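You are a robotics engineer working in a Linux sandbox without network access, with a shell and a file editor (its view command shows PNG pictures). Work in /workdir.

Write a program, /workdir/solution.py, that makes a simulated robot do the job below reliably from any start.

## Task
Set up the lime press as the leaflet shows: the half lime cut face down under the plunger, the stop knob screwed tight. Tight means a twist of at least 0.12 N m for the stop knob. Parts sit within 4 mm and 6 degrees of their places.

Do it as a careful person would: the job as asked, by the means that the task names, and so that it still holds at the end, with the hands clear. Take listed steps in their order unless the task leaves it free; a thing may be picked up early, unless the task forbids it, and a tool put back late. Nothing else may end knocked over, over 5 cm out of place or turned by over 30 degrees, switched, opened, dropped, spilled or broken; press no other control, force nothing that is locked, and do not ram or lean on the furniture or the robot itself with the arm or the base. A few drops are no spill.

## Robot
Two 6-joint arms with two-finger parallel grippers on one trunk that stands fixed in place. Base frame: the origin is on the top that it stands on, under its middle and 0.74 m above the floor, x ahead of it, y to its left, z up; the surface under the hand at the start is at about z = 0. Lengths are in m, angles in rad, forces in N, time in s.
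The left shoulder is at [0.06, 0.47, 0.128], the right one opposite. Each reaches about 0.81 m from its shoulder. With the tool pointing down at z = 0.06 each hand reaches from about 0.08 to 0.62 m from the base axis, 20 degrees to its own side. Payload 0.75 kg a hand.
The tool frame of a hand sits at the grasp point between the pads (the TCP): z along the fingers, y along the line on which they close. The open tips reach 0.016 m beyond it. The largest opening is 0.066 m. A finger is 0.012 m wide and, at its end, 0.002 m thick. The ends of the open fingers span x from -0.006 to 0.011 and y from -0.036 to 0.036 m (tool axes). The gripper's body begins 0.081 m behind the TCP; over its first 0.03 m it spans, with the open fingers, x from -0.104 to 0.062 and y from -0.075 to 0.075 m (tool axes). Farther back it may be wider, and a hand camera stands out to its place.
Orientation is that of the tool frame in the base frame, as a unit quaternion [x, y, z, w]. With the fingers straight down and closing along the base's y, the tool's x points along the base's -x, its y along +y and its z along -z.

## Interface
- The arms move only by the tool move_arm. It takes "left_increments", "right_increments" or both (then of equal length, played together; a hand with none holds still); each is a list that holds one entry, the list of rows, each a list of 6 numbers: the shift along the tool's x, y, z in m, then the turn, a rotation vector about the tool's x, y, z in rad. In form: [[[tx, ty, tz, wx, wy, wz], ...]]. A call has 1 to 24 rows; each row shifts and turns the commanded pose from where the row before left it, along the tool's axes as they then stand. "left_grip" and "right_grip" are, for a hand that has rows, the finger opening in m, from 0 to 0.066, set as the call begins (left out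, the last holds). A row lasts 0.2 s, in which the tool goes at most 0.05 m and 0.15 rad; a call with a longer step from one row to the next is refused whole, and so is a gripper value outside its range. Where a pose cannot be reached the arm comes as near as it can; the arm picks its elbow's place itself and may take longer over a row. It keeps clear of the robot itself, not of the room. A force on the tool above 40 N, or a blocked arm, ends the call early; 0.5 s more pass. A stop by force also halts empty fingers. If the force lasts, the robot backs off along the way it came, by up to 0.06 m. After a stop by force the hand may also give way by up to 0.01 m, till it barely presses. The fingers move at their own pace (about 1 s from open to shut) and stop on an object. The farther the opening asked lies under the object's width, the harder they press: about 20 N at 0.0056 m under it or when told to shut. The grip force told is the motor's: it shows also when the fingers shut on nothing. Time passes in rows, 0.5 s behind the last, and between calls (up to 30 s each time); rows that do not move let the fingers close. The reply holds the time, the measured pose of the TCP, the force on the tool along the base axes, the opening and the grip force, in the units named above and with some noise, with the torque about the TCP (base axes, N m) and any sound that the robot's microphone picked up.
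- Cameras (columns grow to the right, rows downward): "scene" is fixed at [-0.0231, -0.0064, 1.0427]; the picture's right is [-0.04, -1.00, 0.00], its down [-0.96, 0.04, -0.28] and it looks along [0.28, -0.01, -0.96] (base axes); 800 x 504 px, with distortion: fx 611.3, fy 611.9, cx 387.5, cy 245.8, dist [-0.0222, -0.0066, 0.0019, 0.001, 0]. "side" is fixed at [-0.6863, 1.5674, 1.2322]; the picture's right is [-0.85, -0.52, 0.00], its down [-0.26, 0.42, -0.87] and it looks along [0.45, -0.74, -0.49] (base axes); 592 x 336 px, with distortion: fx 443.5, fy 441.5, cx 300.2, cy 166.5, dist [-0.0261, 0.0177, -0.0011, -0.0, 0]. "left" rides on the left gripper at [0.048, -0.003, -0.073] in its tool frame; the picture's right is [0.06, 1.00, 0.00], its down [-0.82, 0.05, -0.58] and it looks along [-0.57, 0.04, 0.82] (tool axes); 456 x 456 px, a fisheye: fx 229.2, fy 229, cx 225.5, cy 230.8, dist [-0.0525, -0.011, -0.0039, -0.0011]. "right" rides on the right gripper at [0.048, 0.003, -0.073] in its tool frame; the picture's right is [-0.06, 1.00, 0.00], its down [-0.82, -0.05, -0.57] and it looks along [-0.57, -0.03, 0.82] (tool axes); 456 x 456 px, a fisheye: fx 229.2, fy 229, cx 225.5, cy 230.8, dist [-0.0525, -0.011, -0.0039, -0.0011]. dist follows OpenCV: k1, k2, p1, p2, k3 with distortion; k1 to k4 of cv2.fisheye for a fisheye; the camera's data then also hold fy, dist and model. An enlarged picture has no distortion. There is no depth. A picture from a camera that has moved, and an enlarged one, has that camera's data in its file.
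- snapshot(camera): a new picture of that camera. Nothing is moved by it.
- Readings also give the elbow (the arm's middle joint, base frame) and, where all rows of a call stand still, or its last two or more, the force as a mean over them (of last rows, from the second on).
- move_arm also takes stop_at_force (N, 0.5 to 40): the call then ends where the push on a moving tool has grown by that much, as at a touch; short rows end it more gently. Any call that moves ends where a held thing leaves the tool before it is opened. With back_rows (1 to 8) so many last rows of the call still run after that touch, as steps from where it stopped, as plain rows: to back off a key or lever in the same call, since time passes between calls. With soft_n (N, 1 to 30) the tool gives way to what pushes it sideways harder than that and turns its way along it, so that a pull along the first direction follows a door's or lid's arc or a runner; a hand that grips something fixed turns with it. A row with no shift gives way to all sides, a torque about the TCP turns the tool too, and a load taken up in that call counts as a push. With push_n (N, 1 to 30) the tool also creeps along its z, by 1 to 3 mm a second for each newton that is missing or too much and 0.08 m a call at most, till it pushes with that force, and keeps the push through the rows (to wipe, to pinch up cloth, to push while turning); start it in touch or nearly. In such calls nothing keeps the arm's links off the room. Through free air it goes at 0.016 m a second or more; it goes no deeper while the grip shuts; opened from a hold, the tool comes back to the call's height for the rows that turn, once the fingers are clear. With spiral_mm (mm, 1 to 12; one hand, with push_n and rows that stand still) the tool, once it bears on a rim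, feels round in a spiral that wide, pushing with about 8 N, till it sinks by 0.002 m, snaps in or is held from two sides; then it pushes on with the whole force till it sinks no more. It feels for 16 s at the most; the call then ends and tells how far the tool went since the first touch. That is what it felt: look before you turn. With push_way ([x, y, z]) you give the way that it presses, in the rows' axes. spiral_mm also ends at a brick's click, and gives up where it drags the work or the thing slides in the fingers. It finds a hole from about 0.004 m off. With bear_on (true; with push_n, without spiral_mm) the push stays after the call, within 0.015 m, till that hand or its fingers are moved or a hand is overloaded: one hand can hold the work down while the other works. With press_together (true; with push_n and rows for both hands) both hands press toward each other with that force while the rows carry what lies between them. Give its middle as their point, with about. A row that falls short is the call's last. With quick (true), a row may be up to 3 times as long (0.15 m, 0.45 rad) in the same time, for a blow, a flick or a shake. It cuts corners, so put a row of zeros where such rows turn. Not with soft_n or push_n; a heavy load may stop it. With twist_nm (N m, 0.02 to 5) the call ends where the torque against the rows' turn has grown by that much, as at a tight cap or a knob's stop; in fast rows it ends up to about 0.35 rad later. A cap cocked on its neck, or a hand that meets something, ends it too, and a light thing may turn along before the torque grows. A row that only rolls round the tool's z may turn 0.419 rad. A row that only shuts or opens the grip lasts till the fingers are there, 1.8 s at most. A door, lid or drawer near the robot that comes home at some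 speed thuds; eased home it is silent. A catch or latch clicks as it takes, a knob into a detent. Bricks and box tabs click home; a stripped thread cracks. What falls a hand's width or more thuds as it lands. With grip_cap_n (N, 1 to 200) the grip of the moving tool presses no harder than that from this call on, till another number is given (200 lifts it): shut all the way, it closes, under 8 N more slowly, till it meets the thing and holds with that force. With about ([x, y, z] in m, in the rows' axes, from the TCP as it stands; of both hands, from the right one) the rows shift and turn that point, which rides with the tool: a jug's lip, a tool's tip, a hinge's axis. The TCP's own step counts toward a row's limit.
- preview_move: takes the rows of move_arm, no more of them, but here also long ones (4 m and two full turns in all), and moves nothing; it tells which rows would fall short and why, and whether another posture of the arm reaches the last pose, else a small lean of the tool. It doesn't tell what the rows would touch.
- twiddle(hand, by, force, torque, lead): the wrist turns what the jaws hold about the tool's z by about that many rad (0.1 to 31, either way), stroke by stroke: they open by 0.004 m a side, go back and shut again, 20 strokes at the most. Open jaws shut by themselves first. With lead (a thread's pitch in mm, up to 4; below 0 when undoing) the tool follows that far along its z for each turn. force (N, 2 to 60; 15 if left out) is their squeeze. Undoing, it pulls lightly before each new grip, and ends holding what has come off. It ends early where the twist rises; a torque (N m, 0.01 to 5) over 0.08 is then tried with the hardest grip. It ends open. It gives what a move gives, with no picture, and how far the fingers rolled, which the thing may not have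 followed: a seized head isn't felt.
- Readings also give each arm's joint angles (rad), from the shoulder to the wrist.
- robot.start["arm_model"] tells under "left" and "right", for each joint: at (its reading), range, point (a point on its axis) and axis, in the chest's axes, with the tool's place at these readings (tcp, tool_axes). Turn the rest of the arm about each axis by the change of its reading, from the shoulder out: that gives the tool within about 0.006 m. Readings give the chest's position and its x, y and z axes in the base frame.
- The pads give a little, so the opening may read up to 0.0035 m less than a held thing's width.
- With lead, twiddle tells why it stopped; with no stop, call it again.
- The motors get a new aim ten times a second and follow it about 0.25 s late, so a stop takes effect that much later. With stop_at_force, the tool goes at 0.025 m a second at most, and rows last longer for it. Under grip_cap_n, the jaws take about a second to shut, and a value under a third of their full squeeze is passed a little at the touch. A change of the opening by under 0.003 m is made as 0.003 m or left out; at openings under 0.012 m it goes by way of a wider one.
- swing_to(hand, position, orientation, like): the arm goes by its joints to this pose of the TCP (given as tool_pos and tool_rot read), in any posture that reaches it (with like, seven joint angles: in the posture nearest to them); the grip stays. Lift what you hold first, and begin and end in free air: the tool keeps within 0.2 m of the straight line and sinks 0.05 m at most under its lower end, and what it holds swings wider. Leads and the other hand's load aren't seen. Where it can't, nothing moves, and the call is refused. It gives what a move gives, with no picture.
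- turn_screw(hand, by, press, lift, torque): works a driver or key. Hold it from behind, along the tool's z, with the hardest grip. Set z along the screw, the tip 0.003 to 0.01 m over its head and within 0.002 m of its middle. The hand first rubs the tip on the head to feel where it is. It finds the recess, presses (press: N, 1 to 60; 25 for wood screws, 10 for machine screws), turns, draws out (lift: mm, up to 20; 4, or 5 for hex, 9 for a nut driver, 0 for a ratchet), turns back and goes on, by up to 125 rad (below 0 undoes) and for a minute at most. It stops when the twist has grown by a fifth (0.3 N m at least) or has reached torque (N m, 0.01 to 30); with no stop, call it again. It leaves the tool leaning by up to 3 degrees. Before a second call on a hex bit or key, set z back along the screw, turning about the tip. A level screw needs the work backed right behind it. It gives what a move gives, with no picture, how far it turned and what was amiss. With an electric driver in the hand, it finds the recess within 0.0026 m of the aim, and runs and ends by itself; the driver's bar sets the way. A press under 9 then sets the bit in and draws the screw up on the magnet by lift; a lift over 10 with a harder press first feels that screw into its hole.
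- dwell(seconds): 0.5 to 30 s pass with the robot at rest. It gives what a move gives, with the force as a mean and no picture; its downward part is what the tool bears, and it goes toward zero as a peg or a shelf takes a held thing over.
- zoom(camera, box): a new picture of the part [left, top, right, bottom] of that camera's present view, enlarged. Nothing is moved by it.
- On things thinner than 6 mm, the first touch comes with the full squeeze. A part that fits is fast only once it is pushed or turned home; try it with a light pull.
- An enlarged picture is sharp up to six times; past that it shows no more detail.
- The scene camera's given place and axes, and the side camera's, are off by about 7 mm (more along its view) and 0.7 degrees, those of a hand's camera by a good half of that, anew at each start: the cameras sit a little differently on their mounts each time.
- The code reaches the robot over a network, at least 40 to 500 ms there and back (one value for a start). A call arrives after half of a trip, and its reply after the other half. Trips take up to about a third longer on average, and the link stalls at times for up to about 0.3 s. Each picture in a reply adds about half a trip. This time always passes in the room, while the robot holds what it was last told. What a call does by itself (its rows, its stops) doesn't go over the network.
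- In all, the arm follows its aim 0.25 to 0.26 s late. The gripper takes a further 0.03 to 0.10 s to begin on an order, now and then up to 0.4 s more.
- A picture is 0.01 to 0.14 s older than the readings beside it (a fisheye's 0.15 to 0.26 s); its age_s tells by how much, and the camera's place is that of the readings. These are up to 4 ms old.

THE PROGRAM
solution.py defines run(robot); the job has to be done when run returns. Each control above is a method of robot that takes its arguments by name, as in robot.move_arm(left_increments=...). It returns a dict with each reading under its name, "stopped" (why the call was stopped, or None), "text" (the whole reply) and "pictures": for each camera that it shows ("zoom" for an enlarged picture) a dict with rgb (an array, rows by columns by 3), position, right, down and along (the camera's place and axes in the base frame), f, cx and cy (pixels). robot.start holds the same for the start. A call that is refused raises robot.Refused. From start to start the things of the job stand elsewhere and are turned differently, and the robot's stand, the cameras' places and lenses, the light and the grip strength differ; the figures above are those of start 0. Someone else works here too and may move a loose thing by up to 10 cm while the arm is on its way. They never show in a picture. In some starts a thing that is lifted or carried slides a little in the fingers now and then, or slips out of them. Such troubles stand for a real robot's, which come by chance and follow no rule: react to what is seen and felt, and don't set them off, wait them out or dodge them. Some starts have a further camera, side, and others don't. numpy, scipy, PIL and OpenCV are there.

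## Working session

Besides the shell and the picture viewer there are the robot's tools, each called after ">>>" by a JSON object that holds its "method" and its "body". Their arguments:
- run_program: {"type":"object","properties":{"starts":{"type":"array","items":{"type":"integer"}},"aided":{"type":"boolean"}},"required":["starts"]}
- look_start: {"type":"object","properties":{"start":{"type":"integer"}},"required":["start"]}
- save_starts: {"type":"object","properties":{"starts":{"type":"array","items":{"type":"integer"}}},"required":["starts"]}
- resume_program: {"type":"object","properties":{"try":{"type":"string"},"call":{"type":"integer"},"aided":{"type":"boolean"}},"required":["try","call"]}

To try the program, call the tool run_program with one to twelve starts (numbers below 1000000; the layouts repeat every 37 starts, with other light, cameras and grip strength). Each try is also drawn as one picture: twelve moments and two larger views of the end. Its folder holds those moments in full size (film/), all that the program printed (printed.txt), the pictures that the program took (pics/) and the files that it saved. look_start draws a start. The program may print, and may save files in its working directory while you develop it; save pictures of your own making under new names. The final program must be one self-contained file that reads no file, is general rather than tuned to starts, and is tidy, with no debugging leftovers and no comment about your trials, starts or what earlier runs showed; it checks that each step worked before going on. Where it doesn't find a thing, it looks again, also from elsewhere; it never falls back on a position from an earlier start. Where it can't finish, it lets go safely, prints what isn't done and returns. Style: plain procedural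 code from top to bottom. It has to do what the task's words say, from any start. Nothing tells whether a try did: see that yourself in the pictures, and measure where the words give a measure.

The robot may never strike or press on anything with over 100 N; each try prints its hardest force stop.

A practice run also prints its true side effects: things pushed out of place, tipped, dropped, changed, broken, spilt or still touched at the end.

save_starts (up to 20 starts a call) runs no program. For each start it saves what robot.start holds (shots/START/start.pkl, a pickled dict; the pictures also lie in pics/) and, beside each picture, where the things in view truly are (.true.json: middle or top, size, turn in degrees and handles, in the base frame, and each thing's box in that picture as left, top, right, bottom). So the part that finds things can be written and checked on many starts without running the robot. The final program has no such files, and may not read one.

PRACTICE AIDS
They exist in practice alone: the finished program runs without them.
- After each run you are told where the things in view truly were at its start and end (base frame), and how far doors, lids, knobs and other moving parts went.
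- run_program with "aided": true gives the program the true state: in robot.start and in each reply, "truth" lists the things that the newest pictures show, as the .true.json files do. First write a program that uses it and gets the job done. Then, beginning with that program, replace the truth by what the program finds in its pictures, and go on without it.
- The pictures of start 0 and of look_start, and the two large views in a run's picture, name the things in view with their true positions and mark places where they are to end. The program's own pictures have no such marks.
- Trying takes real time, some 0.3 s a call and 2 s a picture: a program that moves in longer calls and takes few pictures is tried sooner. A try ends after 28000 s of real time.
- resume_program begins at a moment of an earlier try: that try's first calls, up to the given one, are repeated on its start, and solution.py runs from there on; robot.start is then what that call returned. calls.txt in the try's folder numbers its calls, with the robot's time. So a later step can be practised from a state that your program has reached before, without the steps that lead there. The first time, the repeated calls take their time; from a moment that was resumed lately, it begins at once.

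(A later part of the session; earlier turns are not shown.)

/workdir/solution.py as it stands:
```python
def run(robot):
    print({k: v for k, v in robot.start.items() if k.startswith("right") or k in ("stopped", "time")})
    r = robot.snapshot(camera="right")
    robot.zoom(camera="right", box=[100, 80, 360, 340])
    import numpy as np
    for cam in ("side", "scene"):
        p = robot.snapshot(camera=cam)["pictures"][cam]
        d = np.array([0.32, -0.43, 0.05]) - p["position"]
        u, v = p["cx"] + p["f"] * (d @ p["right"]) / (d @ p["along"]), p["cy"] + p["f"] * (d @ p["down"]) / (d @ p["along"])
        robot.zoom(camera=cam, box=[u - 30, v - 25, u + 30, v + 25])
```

```bash
cd /workdir/dev; ls -la; wc -l p*.py; cat build.py
```

```text
total 1012
drwxr-xr-x 3 agent agent  4096 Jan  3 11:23 .
drwxr-xr-x 7 agent agent  4096 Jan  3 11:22 ..
-rwxr-xr-x 1 agent agent   388 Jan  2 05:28 D
-rw-r--r-- 1 agent agent  1313 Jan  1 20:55 D.pkl
-rwxr-xr-x 1 agent agent   641 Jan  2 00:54 L
-rwxr-xr-x 1 agent agent   212 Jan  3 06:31 N
-rw-r--r-- 1 agent agent  2035 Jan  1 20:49 ba.py
-rw-r--r-- 1 agent agent   372 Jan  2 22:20 bm.py
-rw-r--r-- 1 agent agent   250 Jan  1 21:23 build.py
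-rw-r--r-- 1 agent agent 82291 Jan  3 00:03 clean_v1.py
-rw-r--r-- 1 agent agent 82899 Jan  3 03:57 clean_v2.py
-rw-r--r-- 1 agent agent 84431 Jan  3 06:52 clean_v3.py
-rw-r--r-- 1 agent agent 84697 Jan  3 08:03 clean_v4.py
-rw-r--r-- 1 agent agent 84808 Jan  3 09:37 clean_v5.py
-rw-r--r-- 1 agent agent   920 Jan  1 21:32 col.py
-rw-r--r-- 1 agent agent  1361 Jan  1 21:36 col2.py
-rw-r--r-- 1 agent agent  4745 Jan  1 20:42 exphead.py
-rw-r--r-- 1 agent agent   438 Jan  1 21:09 fing.pkl
-rw-r--r-- 1 agent agent  1161 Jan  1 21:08 fing.py
-rw-r--r-- 1 agent agent  2452 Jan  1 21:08 fing2.py
-rw-r--r-- 1 agent agent  1629 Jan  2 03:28 h1.py
-rw-r--r-- 1 agent agent   522 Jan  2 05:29 h2.py
-rw-r--r-- 1 agent agent   842 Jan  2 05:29 h3.py
-rw-r--r-- 1 agent agent 59832 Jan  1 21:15 herr.pkl
-rw-r--r-- 1 agent agent  1483 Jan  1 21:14 herr.py
-rw-r--r-- 1 agent agent  1771 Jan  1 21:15 herr2.py
-rw-r--r-- 1 agent agent   321 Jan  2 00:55 k1.py
-rw-r--r-- 1 agent agent  1868 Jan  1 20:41 kin.py
-rw-r--r-- 1 agent agent   966 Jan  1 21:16 lag.py
-rw-r--r-- 1 agent agent   578 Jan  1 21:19 lag2.py
-rw-r--r-- 1 agent agent   857 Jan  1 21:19 lag3.py
-rw-r--r-- 1 agent agent  2597 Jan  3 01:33 lib.py
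-rw-r--r-- 1 agent agent  1135 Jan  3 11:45 m1.py
-rw-r--r-- 1 agent agent  1188 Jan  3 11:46 m2.py
-rw-r--r-- 1 agent agent   519 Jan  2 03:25 m3.py
-rw-r--r-- 1 agent agent   346 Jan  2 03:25 m4.py
-rw-r--r-- 1 agent agent   821 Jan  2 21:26 md.py
-rw-r--r-- 1 agent agent   646 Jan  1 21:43 off.py
-rw-r--r-- 1 agent agent   850 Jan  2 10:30 offs.py
-rw-r--r-- 1 agent agent  1522 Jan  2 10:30 offs2.py
-rw-r--r-- 1 agent agent  1776 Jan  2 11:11 offs3.py
drwxr-xr-x 2 agent agent  4096 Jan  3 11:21 old
-rw-r--r-- 1 agent agent  2145 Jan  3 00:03 p01_geom.py
-rw-r--r-- 1 agent agent  2363 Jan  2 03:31 p02_arm.py
-rw-r--r-- 1 agent agent 17149 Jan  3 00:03 p03_fit.py
-rw-r--r-- 1 agent agent  3019 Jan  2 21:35 p04_shapes.py
-rw-r--r-- 1 agent agent  4554 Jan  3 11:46 p05_belief.py
-rw-r--r-- 1 agent agent  4788 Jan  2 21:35 p06_move.py
-rw-r--r-- 1 agent agent  5510 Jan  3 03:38 p07_room.py
-rw-r--r-- 1 agent agent 14570 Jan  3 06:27 p08_see.py
-rw-r--r-- 1 agent agent  5177 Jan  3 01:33 p09_travel.py
-rw-r--r-- 1 agent agent  2236 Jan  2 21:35 p10_survey.py
-rw-r--r-- 1 agent agent 17567 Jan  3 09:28 p11_handle.py
-rw-r--r-- 1 agent agent  4732 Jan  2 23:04 p12_knob.py
-rw-r--r-- 1 agent agent  1217 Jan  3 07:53 p13_run.py
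-rw-r--r-- 1 agent agent  1729 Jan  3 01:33 plan0.py
-rw-r--r-- 1 agent agent  2806 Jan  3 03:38 plan1.py
-rw-r--r-- 1 agent agent   474 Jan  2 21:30 pt.py
-rw-r--r-- 1 agent agent   362 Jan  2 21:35 pt2.py
-rw-r--r-- 1 agent agent   575 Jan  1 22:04 resume.py
-rw-r--r-- 1 agent agent   963 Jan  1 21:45 s1.py
-rw-r--r-- 1 agent agent  1156 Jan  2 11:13 s2.py
-rw-r--r-- 1 agent agent  2172 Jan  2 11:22 s3.py
-rw-r--r-- 1 agent agent   382 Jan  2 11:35 s4.py
-rw-r--r-- 1 agent agent  1538 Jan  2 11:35 s5.py
-rw-r--r-- 1 agent agent  1409 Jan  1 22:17 scale.py
-rw-r--r-- 1 agent agent 82165 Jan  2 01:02 selfcol.pkl
-rw-r--r-- 1 agent agent  2514 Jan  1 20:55 shapes0.py
-rw-r--r-- 1 agent agent   952 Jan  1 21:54 show.py
-rw-r--r-- 1 agent agent  1099 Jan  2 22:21 st.py
-rw-r--r-- 1 agent agent   520 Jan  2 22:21 st2.py
-rw-r--r-- 1 agent agent   239 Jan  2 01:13 sub.py
-rw-r--r-- 1 agent agent   974 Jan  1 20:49 t1.py
-rw-r--r-- 1 agent agent  1946 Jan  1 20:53 t2.py
-rw-r--r-- 1 agent agent  1342 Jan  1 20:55 t3.py
-rw-r--r-- 1 agent agent   442 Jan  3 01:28 t313.py
-rw-r--r-- 1 agent agent  1005 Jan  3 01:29 t314.py
-rw-r--r-- 1 agent agent   642 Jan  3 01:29 t315.py
-rw-r--r-- 1 agent agent   970 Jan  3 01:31 t316.py
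-rw-r--r-- 1 agent agent   700 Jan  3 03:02 t317.py
-rw-r--r-- 1 agent agent   575 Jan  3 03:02 t318.py
-rw-r--r-- 1 agent agent  1139 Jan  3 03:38 t319.py
-rw-r--r-- 1 agent agent   916 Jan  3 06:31 t320.py
-rw-r--r-- 1 agent agent   593 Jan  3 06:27 t321.py
-rw-r--r-- 1 agent agent   828 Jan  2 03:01 t4.py
-rw-r--r-- 1 agent agent   696 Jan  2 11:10 tl.py
-rw-r--r-- 1 agent agent  1817 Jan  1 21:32 ut.py
-rw-r--r-- 1 agent agent  1029 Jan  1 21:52 vt.py
-rw-r--r-- 1 agent agent   937 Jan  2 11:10 wr.py
-rw-r--r-- 1 agent agent   766 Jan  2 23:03 wr2.py
-rw-r--r-- 1 agent agent   492 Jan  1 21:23 x_data.py
-rw-r--r-- 1 agent agent  7397 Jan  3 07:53 x_debug.py
-rw-r--r-- 1 agent agent   689 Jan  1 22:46 x_run.py
-rw-r--r-- 1 agent agent   118 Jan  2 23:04 y.py
-rw-r--r-- 1 agent agent   919 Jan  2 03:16 y1.py
-rw-r--r-- 1 agent agent   600 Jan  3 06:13 y2.py
-rw-r--r-- 1 agent agent   669 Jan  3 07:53 y3.py
-rw-r--r-- 1 agent agent   805 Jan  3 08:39 y4.py
-rw-r--r-- 1 agent agent   274 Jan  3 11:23 y6.py
-rw-r--r-- 1 agent agent  1151 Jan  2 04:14 y_drop.py
-rw-r--r-- 1 agent agent  1220 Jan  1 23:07 yk.py
   80 p01_geom.py
   56 p02_arm.py
  310 p03_fit.py
   46 p04_shapes.py
  117 p05_belief.py
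  102 p06_move.py
   98 p07_room.py
  279 p08_see.py
  110 p09_travel.py
   57 p10_survey.py
  375 p11_handle.py
  127 p12_knob.py
   38 p13_run.py
   31 plan0.py
   51 plan1.py
   13 pt.py
    8 pt2.py
 1898 total
import sys,glob
parts=sorted(glob.glob('/workdir/dev/p[0-9]*_*.py'))
src=''.join(open(p).read() for p in parts)
for extra in sys.argv[1:]: src+='\n\n'+open(extra).read()
open('/workdir/solution.py','w').write(src)
print(len(src.split('\n')),'lines')
```

```bash
cd /workdir; ls; ls runs | tail -30; cat solution.py
```

```text
dev
pics
runs
shots
solution.py
start0
064_start502
064_start517
064_start518
064_start519
065_start518
066_start518
067_start502
068_start519
069_start517
070_start517
071_start519
072_start518
073_start502
074_start524
074_start525
074_start526
074_start527
074_start528
074_start529
074_start530
074_start531
074_start532
074_start533
074_start534
074_start535
075_start526
075_start535
076_start526
077_start526
078_start526
def run(robot):
    print({k: v for k, v in robot.start.items() if k.startswith("right") or k in ("stopped", "time")})
    r = robot.snapshot(camera="right")
    robot.zoom(camera="right", box=[100, 80, 360, 340])
    import numpy as np
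    for cam in ("side", "scene"):
        p = robot.snapshot(camera=cam)["pictures"][cam]
        d = np.array([0.32, -0.43, 0.05]) - p["position"]
        u, v = p["cx"] + p["f"] * (d @ p["right"]) / (d @ p["along"]), p["cy"] + p["f"] * (d @ p["down"]) / (d @ p["along"])
        robot.zoom(camera=cam, box=[u - 30, v - 25, u + 30, v + 25])
```

```bash
cd /workdir/dev; cat p01_geom.py p02_arm.py p04_shapes.py p05_belief.py p06_move.py p07_room.py
```

```text
"""Sets up the lime press: glass, collar, strainer, half lime, plunger bar, then the stop knob screwed tight.

Things are found by colour and located by fitting their outlines to the pictures. One Kalman filter joins what
the cameras tell of the things and of the arms' own errors. Each step is checked by eye, and done again if need be.
"""
import numpy as np
import cv2
from scipy.spatial.transform import Rotation

MM = 0.001
DEG = np.pi / 180
UP = np.array([0.0, 0.0, 1.0])


# ---------------------------------------------------------------- poses

def unit(v):
    return v / np.maximum(np.linalg.norm(v, axis=-1, keepdims=True), 1e-12)


def rot_x(a):
    return np.array([[1, 0, 0], [0, np.cos(a), -np.sin(a)], [0, np.sin(a), np.cos(a)]])


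def rot_y(a):
    return np.array([[np.cos(a), 0, np.sin(a)], [0, 1, 0], [-np.sin(a), 0, np.cos(a)]])


def rot_z(a):
    return np.array([[np.cos(a), -np.sin(a), 0], [np.sin(a), np.cos(a), 0], [0, 0, 1]])


def rot_of(vector):
    return cv2.Rodrigues(np.array(vector, float))[0]


def vector_of(rot):
    return Rotation.from_matrix(rot).as_rotvec()


def pose_of(point=(0, 0, 0), rot=np.eye(3)):
    pose = np.eye(4)
    pose[:3, :3] = rot
    pose[:3, 3] = point
    return pose


def inverse(pose):
    return pose_of(-pose[:3, :3].T @ pose[:3, 3], pose[:3, :3].T)


def carry(pose, points):
    return np.asarray(points, float) @ pose[:3, :3].T + pose[:3, 3]


def nudged(pose, step):
    """The pose shifted by step[:3] and turned about its own origin by step[3:], in the outer axes."""
    return pose_of(pose[:3, 3] + step[:3], rot_of(step[3:]) @ pose[:3, :3])


def shifted(pose, shift):
    return pose_of(pose[:3, 3] + shift, pose[:3, :3])


def gap(goal, pose):
    """The step that nudges pose onto goal."""
    return np.r_[goal[:3, 3] - pose[:3, 3], vector_of(goal[:3, :3] @ pose[:3, :3].T)]


def angle_between(a, b):
    return np.arccos(np.clip(unit(a) @ unit(b), -1, 1))


def turn_onto(a, b):
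    """The least rotation that takes direction a to direction b."""
    return rot_of(unit(np.cross(a, b)) * angle_between(a, b))


def heading(v):
    return np.arctan2(v[1], v[0])


# ---------------------------------------------------------------- the arms' geometry

SHOULDER = {"left": np.array([0.06, 0.47, 0.128]), "right": np.array([0.06, -0.47, 0.128])}
READ_SIGNS = {"left": np.array([-1, 1, 1, -1, 1, -1]), "right": np.ones(6)}
UPPER_ARM = np.array([0.0595, 0, 0.3])
FOREARM = 0.3
HAND_LENGTH = 0.1998
STRETCH = 0.6005
JOINT_LOW = np.array([-2.0, -1.6, 0.55, -2.6, 0.3, -2.95])
JOINT_HIGH = np.array([2.0, 1.15, 2.75, 2.6, 2.15, 2.95])


def links_at(hand, q):
    """The elbow, the wrist, the six joint axes and the tool's pose."""
    upper = rot_z(q[0]) @ rot_y(q[1])
    fore = upper @ rot_y(q[2])
    rolled = fore @ rot_z(q[3])
    rot = rolled @ rot_y(q[4]) @ rot_z(q[5])
    elbow = SHOULDER[hand] + upper @ UPPER_ARM
    wrist = elbow + FOREARM * fore[:, 2]
    axes = np.array([UP, upper[:, 1], upper[:, 1], fore[:, 2], rolled[:, 1], rot[:, 2]])
    return elbow, wrist, axes, pose_of(wrist + HAND_LENGTH * rot[:, 2], rot)


def tool_at(hand, q):
    return links_at(hand, q)[3]


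def jacobian(hand, q):
    elbow, wrist, axes, tool = links_at(hand, q)
    pivots = np.array([SHOULDER[hand], SHOULDER[hand], elbow, wrist, wrist, wrist])
    return np.c_[np.cross(axes, tool[:3, 3] - pivots), axes].T


def joints_at(hand, tool):
    """The joint angles for a tool pose, elbow up; out of reach, those of the nearly stretched arm."""
    span = tool[:3, 3] - HAND_LENGTH * tool[:3, 2] - SHOULDER[hand]
    upper, bend = np.linalg.norm(UPPER_ARM), np.arctan2(UPPER_ARM[0], UPPER_ARM[2])
    far = min(np.linalg.norm(span), STRETCH)
    at_shoulder = np.arccos(np.clip((upper**2 + far**2 - FOREARM**2) / (2 * upper * far), -1, 1))
    at_elbow = np.arccos(np.clip((upper**2 + FOREARM**2 - far**2) / (2 * upper * FOREARM), -1, 1))
    swing, lean, fold = heading(span), angle_between(span, UP) - at_shoulder - bend, np.pi - at_elbow + bend
    rest = (rot_z(swing) @ rot_y(lean + fold)).T @ tool[:3, :3]
    return np.array([swing, lean, fold, heading(rest[:, 2]), np.arccos(np.clip(rest[2, 2], -1, 1)),
                     np.arctan2(rest[2, 1], -rest[2, 0])])


def joint_room(q):
    return np.minimum(q - JOINT_LOW, JOINT_HIGH - q)


def pointing(azimuth, tilt):
    """The tool's axes with the fingers leaning from straight down toward the azimuth, the camera under them."""
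    return rot_z(azimuth) @ rot_y(np.pi - tilt)


# ---------------------------------------------------------------- the parts (mm, from the middle of the underside)

POST_X = 65.2 * MM
POST = [(0, 16.5), (8.8, 16.5), (8.8, 22.6), (5, 22.6)]
SLEEVE = [(5.9, 0), (12, 0), (12, 29.4), (5.9, 29.4), (5.9, 0)]
DOME = [(22.3 * np.cos(a), 2.5 + 22.8 * np.sin(a)) for a in np.arange(0, 90, 10) * DEG]
HOLES = np.array([rot_z(a)[:, 0] * 6.53 * ring + 14.4 * UP
                  for ring in range(4) for a in np.arange(0, 360, 60 / max(ring, 0.1)) * DEG]) * MM
PITH = np.array([(rot_z(a)[:, 0] * 18.6 * MM, rot_z(a)[:, 1]) for a in np.arange(0, 360, 5) * DEG]).transpose(1, 0, 2)
SHAPES = {
    "base": {"pieces": [
        slab(87.5, 57.5, 0.4, 16.5, 3.2),
        turned([(0, 15.5), (32.2, 15.5), (32.2, 16.5), (32.2, 23.7), (28.2, 23.7), (26.2, 21.6), (26.2, 16.5),
                (0, 16.5)], soft=(1,)),
        turned(POST + [(5, 176), (2.5, 180), (0, 180)], soft=(3, 4), x=-65.2),
        turned(POST + [(5, 170), (3.8, 172), (2.95, 172), (2.95, 181.4), (2, 183), (0, 183)], soft=(3, 4, 6, 7),
               x=65.2)]},
    "glass": {"clear": True, "faint": 0.006,
              "pieces": [turned([(0, 0), (25.3, 0), (26, 60), (23, 60), (22.1, 6.3), (0, 6.3)])]},
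    "collar": {"pieces": [turned([(12, 0), (19.6, 0), (22.7, 3.8), (22.7, 7), (29, 7), (29, 22), (25.4, 22),
                                  (24.5, 21), (24.5, 12), (12, 3), (12, 0)], soft=(2, 3))]},
    "strainer": {"pieces": [turned([(0, 0), (20.5, 0), (24.3, 3.8), (24.3, 7.2), (29, 7.2), (29, 18), (25.9, 18),
                                    (25.9, 13.2), (0, 13.2)], soft=(2, 3))], "holes": HOLES},
    "lime": {"pieces": [turned([(0, 0), (22.3, 0)] + DOME + [(0, 25.3)], soft=range(2, 13))], "marks": [PITH]},
    "bar": {"pieces": [
        slab(56.7, 10.7, 16.2, 29.3, 2), turned(SLEEVE, x=65), turned(SLEEVE, x=-65),
        turned([(0, 0), (22, 0), (22, 8.1), (19.1, 12.2), (10, 18), (10, 41), (19.8, 46), (19.8, 57), (17.5, 60),
                (0, 64)], soft=range(2, 10))]},
    "knob": {"pieces": [turned([(0, 0), (9, 0), (9, 14), (12.9, 14), (13.87, 15), (13.87, 25), (11.2, 27.5), (0, 27.9)],
                               soft=range(3, 8))]},
    "board": {"pieces": [slab(130, 110, 0, 10, 1)]},
}
POST_TIPS = [{"pieces": [turned([(5, 16)] + top, soft=range(7))], "faint": 0.03} for top in (
    [(5, 20), (3.8, 22), (2.95, 22), (2.95, 31.4), (2, 33), (0, 33)], [(5, 26), (2.5, 30), (0, 30)])]

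FINGER_EDGES = np.array([[(4.5, -0.6, 16), (-4.6, 0.5, 16)], [(-2.5, 0.1, 14.2), (-23.9, 6, -45)],
                         [(8.5, 2.5, 14.8), (14.6, 14.9, -15)]]) * MM
FINGER_HULL = np.array([(7, -0.8, 16.5), (-6, 0.5, 16.5), (-2, 0, 16), (8.5, 2, 16.5), (-28, 7, -56), (30, 5, -56),
                        (22, 27, -44), (38, 10, -55), (38, 60, -55), (-28, 45, -70)]) * MM


def at_fingers(points, width):
    """Points of one finger, given from its pad, for both fingers at this opening (tool frame)."""
    return [(points + [0, width / 2, 0]) * [1, side, 1] for side in (1, -1)]


# ---------------------------------------------------------------- what is known: one Kalman filter
# It holds each arm's joint offsets, the slack that these leave at the hand, the scene camera and the things.

BLOCKS = ["left", "left slack", "right", "right slack", "scene"] + list(SHAPES)
SLACK = doubt_of(1.2 * MM, 0.3 * DEG)
ON_TABLE = doubt_of((8 * MM, 8 * MM, 0.1 * MM), (0.03 * DEG, 0.03 * DEG, 4 * DEG))
belief = {}
spread = np.zeros((6 * len(BLOCKS), 6 * len(BLOCKS)))
arms = {}
now = {}


def block(name):
    return slice(6 * BLOCKS.index(name), 6 * BLOCKS.index(name) + 6)


def believe(name, value, doubt):
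    """Starts anew with one block."""
    belief[name] = value
    spread[block(name), :] = spread[:, block(name)] = 0
    spread[block(name), block(name)] = doubt


def loosen(name, doubt):
    spread[block(name), block(name)] += doubt


def tie(name, links):
    """Lets a block share the doubt of links @ state."""
    mix = np.eye(len(spread))
    mix[block(name)] += links
    spread[:] = mix @ spread @ mix.T


def forget_slack(hand, distance):
    """The slack changes as the arm moves on."""
    kept, name = np.exp(-distance / 0.25), hand + " slack"
    belief[name] *= kept
    spread[block(name), :] *= kept
    spread[:, block(name)] *= kept
    loosen(name, (1 - kept**2) * SLACK)


def learn(links, step, before, after):
    """Takes in that links @ state is off by step, and is now known with the doubt after instead of before."""
    gain = spread @ links.T @ np.linalg.inv(before)
    spread[:] += gain @ (after - before) @ gain.T
    for name, value in belief.items():
        change = gain[block(name)] @ step
        belief[name] = nudged(value, change) if value.ndim == 2 else value + change


def joints(hand):
    """The joint readings, made finer with the reading of the tool's place."""
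    q = np.array(now["reading"][hand + "_joint angles"])[[0, 1, 3, 4, 5, 6]] * READ_SIGNS[hand]
    miss = now["reading"][hand + "_tool_pos"] - tool_at(hand, q)[:3, 3]
    return q + np.linalg.pinv(jacobian(hand, q)[:3]) @ miss


def true_tool(hand, q=None):
    return nudged(tool_at(hand, (joints(hand) if q is None else q) + belief[hand]), belief[hand + " slack"])


def joints_for(hand, tool):
    """The joint readings at which the tool truly has this pose."""
    return joints_at(hand, nudged(tool, -belief[hand + " slack"])) - belief[hand]


def opening(hand):
    return now["reading"][hand + "_gripper_width"]


def true_camera(camera):
    return belief["scene"] if camera == "scene" else true_tool(camera) @ arms[camera]["mount"]


def links_of(camera, name):
    """How the state moves a thing as this camera sees it."""
    pivot = belief["scene"] if camera == "scene" else true_tool(camera)
    lever = -np.eye(6)
    lever[:3, 3:] = np.cross(pivot[:3, 3] - belief[name][:3, 3], np.eye(3))
    links = np.zeros((6, len(spread)))
    links[:, block(name)] = np.eye(6)
    if camera == "scene":
        links[:, block("scene")] = lever
    else:
        links[:, block(camera)] = lever @ jacobian(camera, joints(camera) + belief[camera])
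        links[:, block(camera + " slack")] = lever
    return links


def camera_mount(hand, picture):
    """Where a hand's camera truly sits in the tool frame, from the fingers in its picture."""
    view = view_of(picture, inverse(true_tool(hand)) @ camera_pose(picture))
    edges = np.concatenate(at_fingers(FINGER_EDGES, opening(hand)))
    fingers = {"marks": [along_line(a, b, 1.5 * MM) for a, b in edges], "faint": 0.05}
    fits = [fit([view], fingers, pose_of(depth * view["pose"][:3, 2]), doubt_of(5 * MM, 0.3 * DEG), 18)
            for depth in np.arange(-18, 19, 6) * MM]
    return inverse(max(fits, key=lambda found: found[1])[0]) @ view["pose"]


def begin(robot):
    """Sets up the filter and the state of the arms."""
    now.clear()
    belief.clear()
    now.update(robot=robot, reading=robot.start, room=[], placed=[])
    believe("scene", camera_pose(robot.start["pictures"]["scene"]), doubt_of((5 * MM, 5 * MM, 9 * MM), 0.6 * DEG))
    offsets = np.diag([0.8, 1.2, 1.8, 4.5, 1.8, 4.0]) * DEG
    offsets[0, 3] = -0.39 * offsets[3, 3]
    for hand in SHOULDER:
        believe(hand, np.zeros(6), offsets @ offsets.T)
        believe(hand + " slack", np.zeros(6), SLACK)
        picture = robot.start["pictures"].get(hand) or robot.snapshot(camera=hand)["pictures"][hand]
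        arms[hand] = {"mount": camera_mount(hand, picture), "command": joints(hand), "trim": np.zeros(6),
                      "adrift": False, "held": None, "missed": []}


# ---------------------------------------------------------------- moving

def friction_band(hand, q):
    """How far each joint's command has to lead before it turns backward, and forward."""
    reach = np.linalg.norm((links_at(hand, q)[1] - SHOULDER[hand])[:2])
    return -np.array([3.5, 2 + 52 * reach, 14, 2, 4, 2.5]) / 1000, np.array([3.5, 0, 0, 2, 4, 2.5]) / 1000


def steps_between(hand, a, b, pace):
    """Joint angles from a (left out) to b, at most pace apart at the tool."""
    way = gap(tool_at(hand, b), tool_at(hand, a))
    count = int(max(np.linalg.norm(way[:3]), 0.3 * np.linalg.norm(b - a), 0.3 * np.linalg.norm(way[3:])) / pace) + 1
    return list(np.linspace(a, b, count + 1)[1:])


def send(hand, commands, **options):
    """Plays joint commands as rows. Gives whether they ran to the end."""
    arm = arms[hand]
    poses = [tool_at(hand, arm["command"])]
    for a, b in zip([arm["command"]] + commands, commands):
        poses += [tool_at(hand, q) for q in steps_between(hand, a, b, 42 * MM)]
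    steps = [inverse(a) @ b for a, b in zip(poses, poses[1:])]
    rows = [np.r_[step[:3, 3], vector_of(step[:3, :3])].tolist() for step in steps] + [[0.0] * 6]
    arm["command"] = (commands or [arm["command"]])[-1]
    for first in range(0, len(rows), 24):
        try:
            now["reading"] = now["robot"].move_arm(**{hand + "_increments": [rows[first:first + 24]]}, **options)
            halted = now["reading"]["stopped"] or "out of reach" in now["reading"]["text"]
        except now["robot"].Refused:
            halted = True
        astray = gap(tool_at(hand, arm["command"]), tool_at(hand, joints(hand)))
        lost = first + 24 >= len(rows) and (np.linalg.norm(astray[:3]) > 0.045 or np.linalg.norm(astray[3:]) > 0.12)
        if halted or lost:
            arm.update(command=joints(hand), trim=np.zeros(6), adrift=True)
            return False
    return True


def follow(hand, path, touching=False, **options):
    """Moves through joint readings, leading each joint by its friction, and learns from where it comes to rest."""
    arm, start = arms[hand], joints(hand)
    lead, commands = arm["command"] - start, []
    for before, q in zip([start] + path, path):
        back, forth = friction_band(hand, q) + arm["trim"]
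        lead = np.clip(lead + 12 * (q - before), back, forth)
        commands.append(q + lead)
    through = send(hand, commands, **options)
    end = joints(hand)
    forget_slack(hand, 0.3 * np.linalg.norm(end - start))
    if through and not touching:
        lag, last_way = arm["command"] - end, path[-1] - ([start] + path)[-2]
        sliding = (np.abs(end - start) > 0.004) & (np.abs(last_way) > 0.002) & ((end - start) * last_way > 0)
        change = np.where(sliding, 0.55 * (lag - np.where(last_way > 0, forth, back)), lag - np.clip(lag, back, forth))
        arm["trim"] = np.clip(arm["trim"] + change, -0.02, 0.02)
    return through


def in_reach(hand, tool):
    return joint_room(joints_for(hand, tool)).min() > -0.05


def straight(hand, start, goal, pace):
    """Joint readings along the straight way between two tool poses, as far as the arm reaches."""
    way, path = gap(goal, start), []
    count = int(max(np.linalg.norm(way[:3]), 0.3 * np.linalg.norm(way[3:])) / pace) + 1
    for pose in (nudged(start, way * (i + 1) / count) for i in range(count)):
        if not in_reach(hand, pose):
            break
        path.append(joints_for(hand, pose))
    return path or [joints_for(hand, start)]


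def glide(hand, goal, pace=8 * MM, **options):
    return follow(hand, straight(hand, true_tool(hand), goal, pace), **options)


def is_near(hand, goal, within):
    """Whether the tool is at a pose. Its height counts less."""
    miss = gap(goal, true_tool(hand))
    return np.linalg.norm(miss[:3] * [1, 1, 0.6]) < within and np.linalg.norm(miss[3:]) < 14 * within


def settle(hand, goal, within, tries=3):
    """Brings the tool to rest at a pose. It always comes from above, so that the joints slide rather than jerk."""
    for _ in range(tries if in_reach(hand, goal) else 0):
        if is_near(hand, goal, within):
            break
        path = straight(hand, true_tool(hand), shifted(goal, 11 * MM * UP), 5 * MM)
        if not follow(hand, path + path[-1:] + straight(hand, true_tool(hand, path[-1]), goal, 3 * MM)):
            return False
    return is_near(hand, goal, 3 * within)


def set_fingers(hand, width, force=200):
    """Opens or shuts the fingers, and waits till they rest."""
    for _ in range(4):
        before = opening(hand)
        send(hand, [arms[hand]["command"]] * 3, grip_cap_n=force, **{hand + "_grip": float(np.clip(width, 0, 0.066))})
        if abs(opening(hand) - before) < 0.4 * MM or abs(opening(hand) - width) < 1 * MM:
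            break


# ---------------------------------------------------------------- keeping clear

# Upright solids in mm: x of the middle, half lengths in x and y, a radius round these, and the height.
BODIES = {
    "base": [(0, 87.5, 57.5, 0, 16.5), (0, 0, 0, 32.2, 23.7), (-65.2, 0, 0, 5, 180), (65.2, 0, 0, 5, 183)],
    "board": [(0, 130, 110, 0, 10)],
    "glass": [(0, 0, 0, 26, 60)],
    "collar": [(0, 0, 0, 29, 22)],
    "strainer": [(0, 0, 0, 29, 18)],
    "lime": [(0, 0, 0, 22.5, 25.5)],
    "bar": [(0, 65, 0, 12, 29.4), (0, 0, 0, 20, 64)],
    "knob": [(0, 0, 0, 14, 28)],
}
TABLE = (pose_of((0, 0, -0.1)), (0, 2000, 2000, 0, 100))
ROBOT = [(np.eye(4), body) for body in ((0, 0, 0, 62, 66), (0, 0, 0, 36, 120), (-15, 0, 0, 20, 1200))] + [
    (pose_of(at * [1, 1, 0]), body) for at in SHOULDER.values() for body in ((0, 18, 18, 98, 94), (0, 0, 0, 75, 180))]


def tapered(near, far, spacing=9):
    """Points on the faces of a box between two rectangles, each given as z, x from, x to, y from, y to in mm."""
    ends = np.array([near, far], float)
    sizes = np.abs([ends[:, 2] - ends[:, 1], ends[:, 4] - ends[:, 3], ends[::-1, 0] - ends[:, 0]]).max(axis=1)
    grid = np.stack(np.meshgrid(*[np.linspace(0, 1, int(size / spacing) + 2) for size in sizes]), -1).reshape(-1, 3)
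    u, v, w = grid[((grid == 0) | (grid == 1)).any(axis=1)].T
    z, x0, x1, y0, y1 = (ends[0] + w[:, None] * (ends[1] - ends[0])).T
    return np.c_[x0 + u * (x1 - x0), y0 + v * (y1 - y0), z] * MM


FINGER_SKIN = np.concatenate([tapered((16, -6, 9, 0, 2.5), (-4, -13, 14, 1, 9), 5),
                              tapered((-4, -13, 13, 1, 9), (-45, -27, 28, 4, 23)),
                              tapered((-45, -28, 29, 0, 23), (-81, -21, 21, 0, 23), 12)])
HAND_SKIN = np.concatenate([tapered((-79, -21, 21, -75, 75), (-106, -34, 34, -75, 75)),
                            tapered((-68, 42, 62, -10, 10), (-93, 20, 64, -10, 10)),
                            tapered((-92, -108, -30, -23, 23), (-147, -108, -30, -23, 23), 12),
                            tapered((-100, -35, 35, -35, 35), (-135, -35, 35, -35, 35), 12),
                            tapered((-135, -45, 45, -45, 45), (-235, -45, 45, -45, 45), 14)])


def solids(leaving_out=(), also=()):
    """The known things and the room, as rows for distances()."""
    held = [arm["held"][0] for arm in arms.values() if arm["held"]]
    things = [(belief[name], body) for name in BODIES for body in BODIES[name]
              if name in belief and name not in leaving_out and name not in held]
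    things += [TABLE] + ROBOT + now["room"] + list(also)
    frames = [inverse(pose @ pose_of(np.array([body[0], 0, body[4] / 2]) * MM))[:3] for pose, body in things]
    return np.array(frames, np.float32), (np.array([body[1:] for _, body in things]) * MM).astype(np.float32)


def distances(things, points):
    """From each solid to each point."""
    frames, sizes = things
    x, y, z = np.abs(frames[:, :, :3] @ points.T.astype(np.float32) + frames[:, :, 3:]).transpose(1, 0, 2)
    x, y, z = x - sizes[:, :1], y - sizes[:, 1:2], z - sizes[:, 3:] / 2
    out = np.sqrt(np.maximum(x, 0)**2 + np.maximum(y, 0)**2) + np.minimum(np.maximum(x, y), 0) - sizes[:, 2:3]
    return np.sqrt(np.maximum(out, 0)**2 + np.maximum(z, 0)**2) + np.minimum(np.maximum(out, z), 0)


def skin_of(name):
    """Points round the solids of a thing, in its own frame."""
    ways = np.array([(np.cos(a), np.sin(a)) for a in np.arange(0.5, 16) * np.pi / 8])
    return np.array([(x + half_x * reach * np.sign(u) + radius * u, half_y * np.sign(v) + radius * v, z)
                     for x, half_x, half_y, radius, top in BODIES[name] for u, v in ways
                     for z in np.linspace(0, top, 3) for reach in ((0.4, 0.7, 1) if half_x else (1,))]) * MM


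def hand_skin(width, held=None):
    return np.concatenate([HAND_SKIN] + at_fingers(FINGER_SKIN, width)
                          + ([carry(held[1], skin_of(held[0]))] if held else []))


def clearances(hand, q, skin, things):
    """The room between the arm and each solid, beyond an allowance that grows away from the fingertips."""
    angles = q + belief[hand]
    elbow, wrist, _, _ = links_at(hand, angles)
    crook = SHOULDER[hand] + rot_z(angles[0]) @ rot_y(angles[1]) @ (UPPER_ARM * UP)
    points = np.concatenate([carry(true_tool(hand, q), skin), np.linspace(wrist, elbow, 10), [crook]])
    allowance = np.r_[0.04 * np.linalg.norm(skin - 15 * MM * UP, axis=1), np.full(11, 50 * MM)]
    return (distances(things, points) - allowance).min(axis=1)


def awkwardness(hand, tools, skin, things):
    """About 1 for each solid or joint limit that leaves no room at one of these poses; far more for a collision.
    A posture like one that the arm failed to get to costs extra."""
    postures = [joints_for(hand, tool) for tool in tools]
    limits = np.min([joint_room(q) for q in postures], axis=0)
    if limits.min() < 0:
        return 1e6
    room = np.min([clearances(hand, q, skin, things) for q in postures], axis=0)
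    return (np.exp(-limits / 0.08).sum() + np.exp(-room / (4 * MM)).sum() + 0.3 * np.exp(-room / (15 * MM)).sum()
            + sum(5 * np.exp(-np.linalg.norm((postures[-1] - q)[:3]) / 0.3) for q in arms[hand]["missed"]))


def roomiest(hand, tools):
    """Of these poses for the empty hand, the highest that is not much more awkward than the others."""
    skin, things = hand_skin(opening(hand)), solids()
    return min(tools, key=lambda tool: awkwardness(hand, [tool], skin, things) - 14 * tool[2, 3])
```

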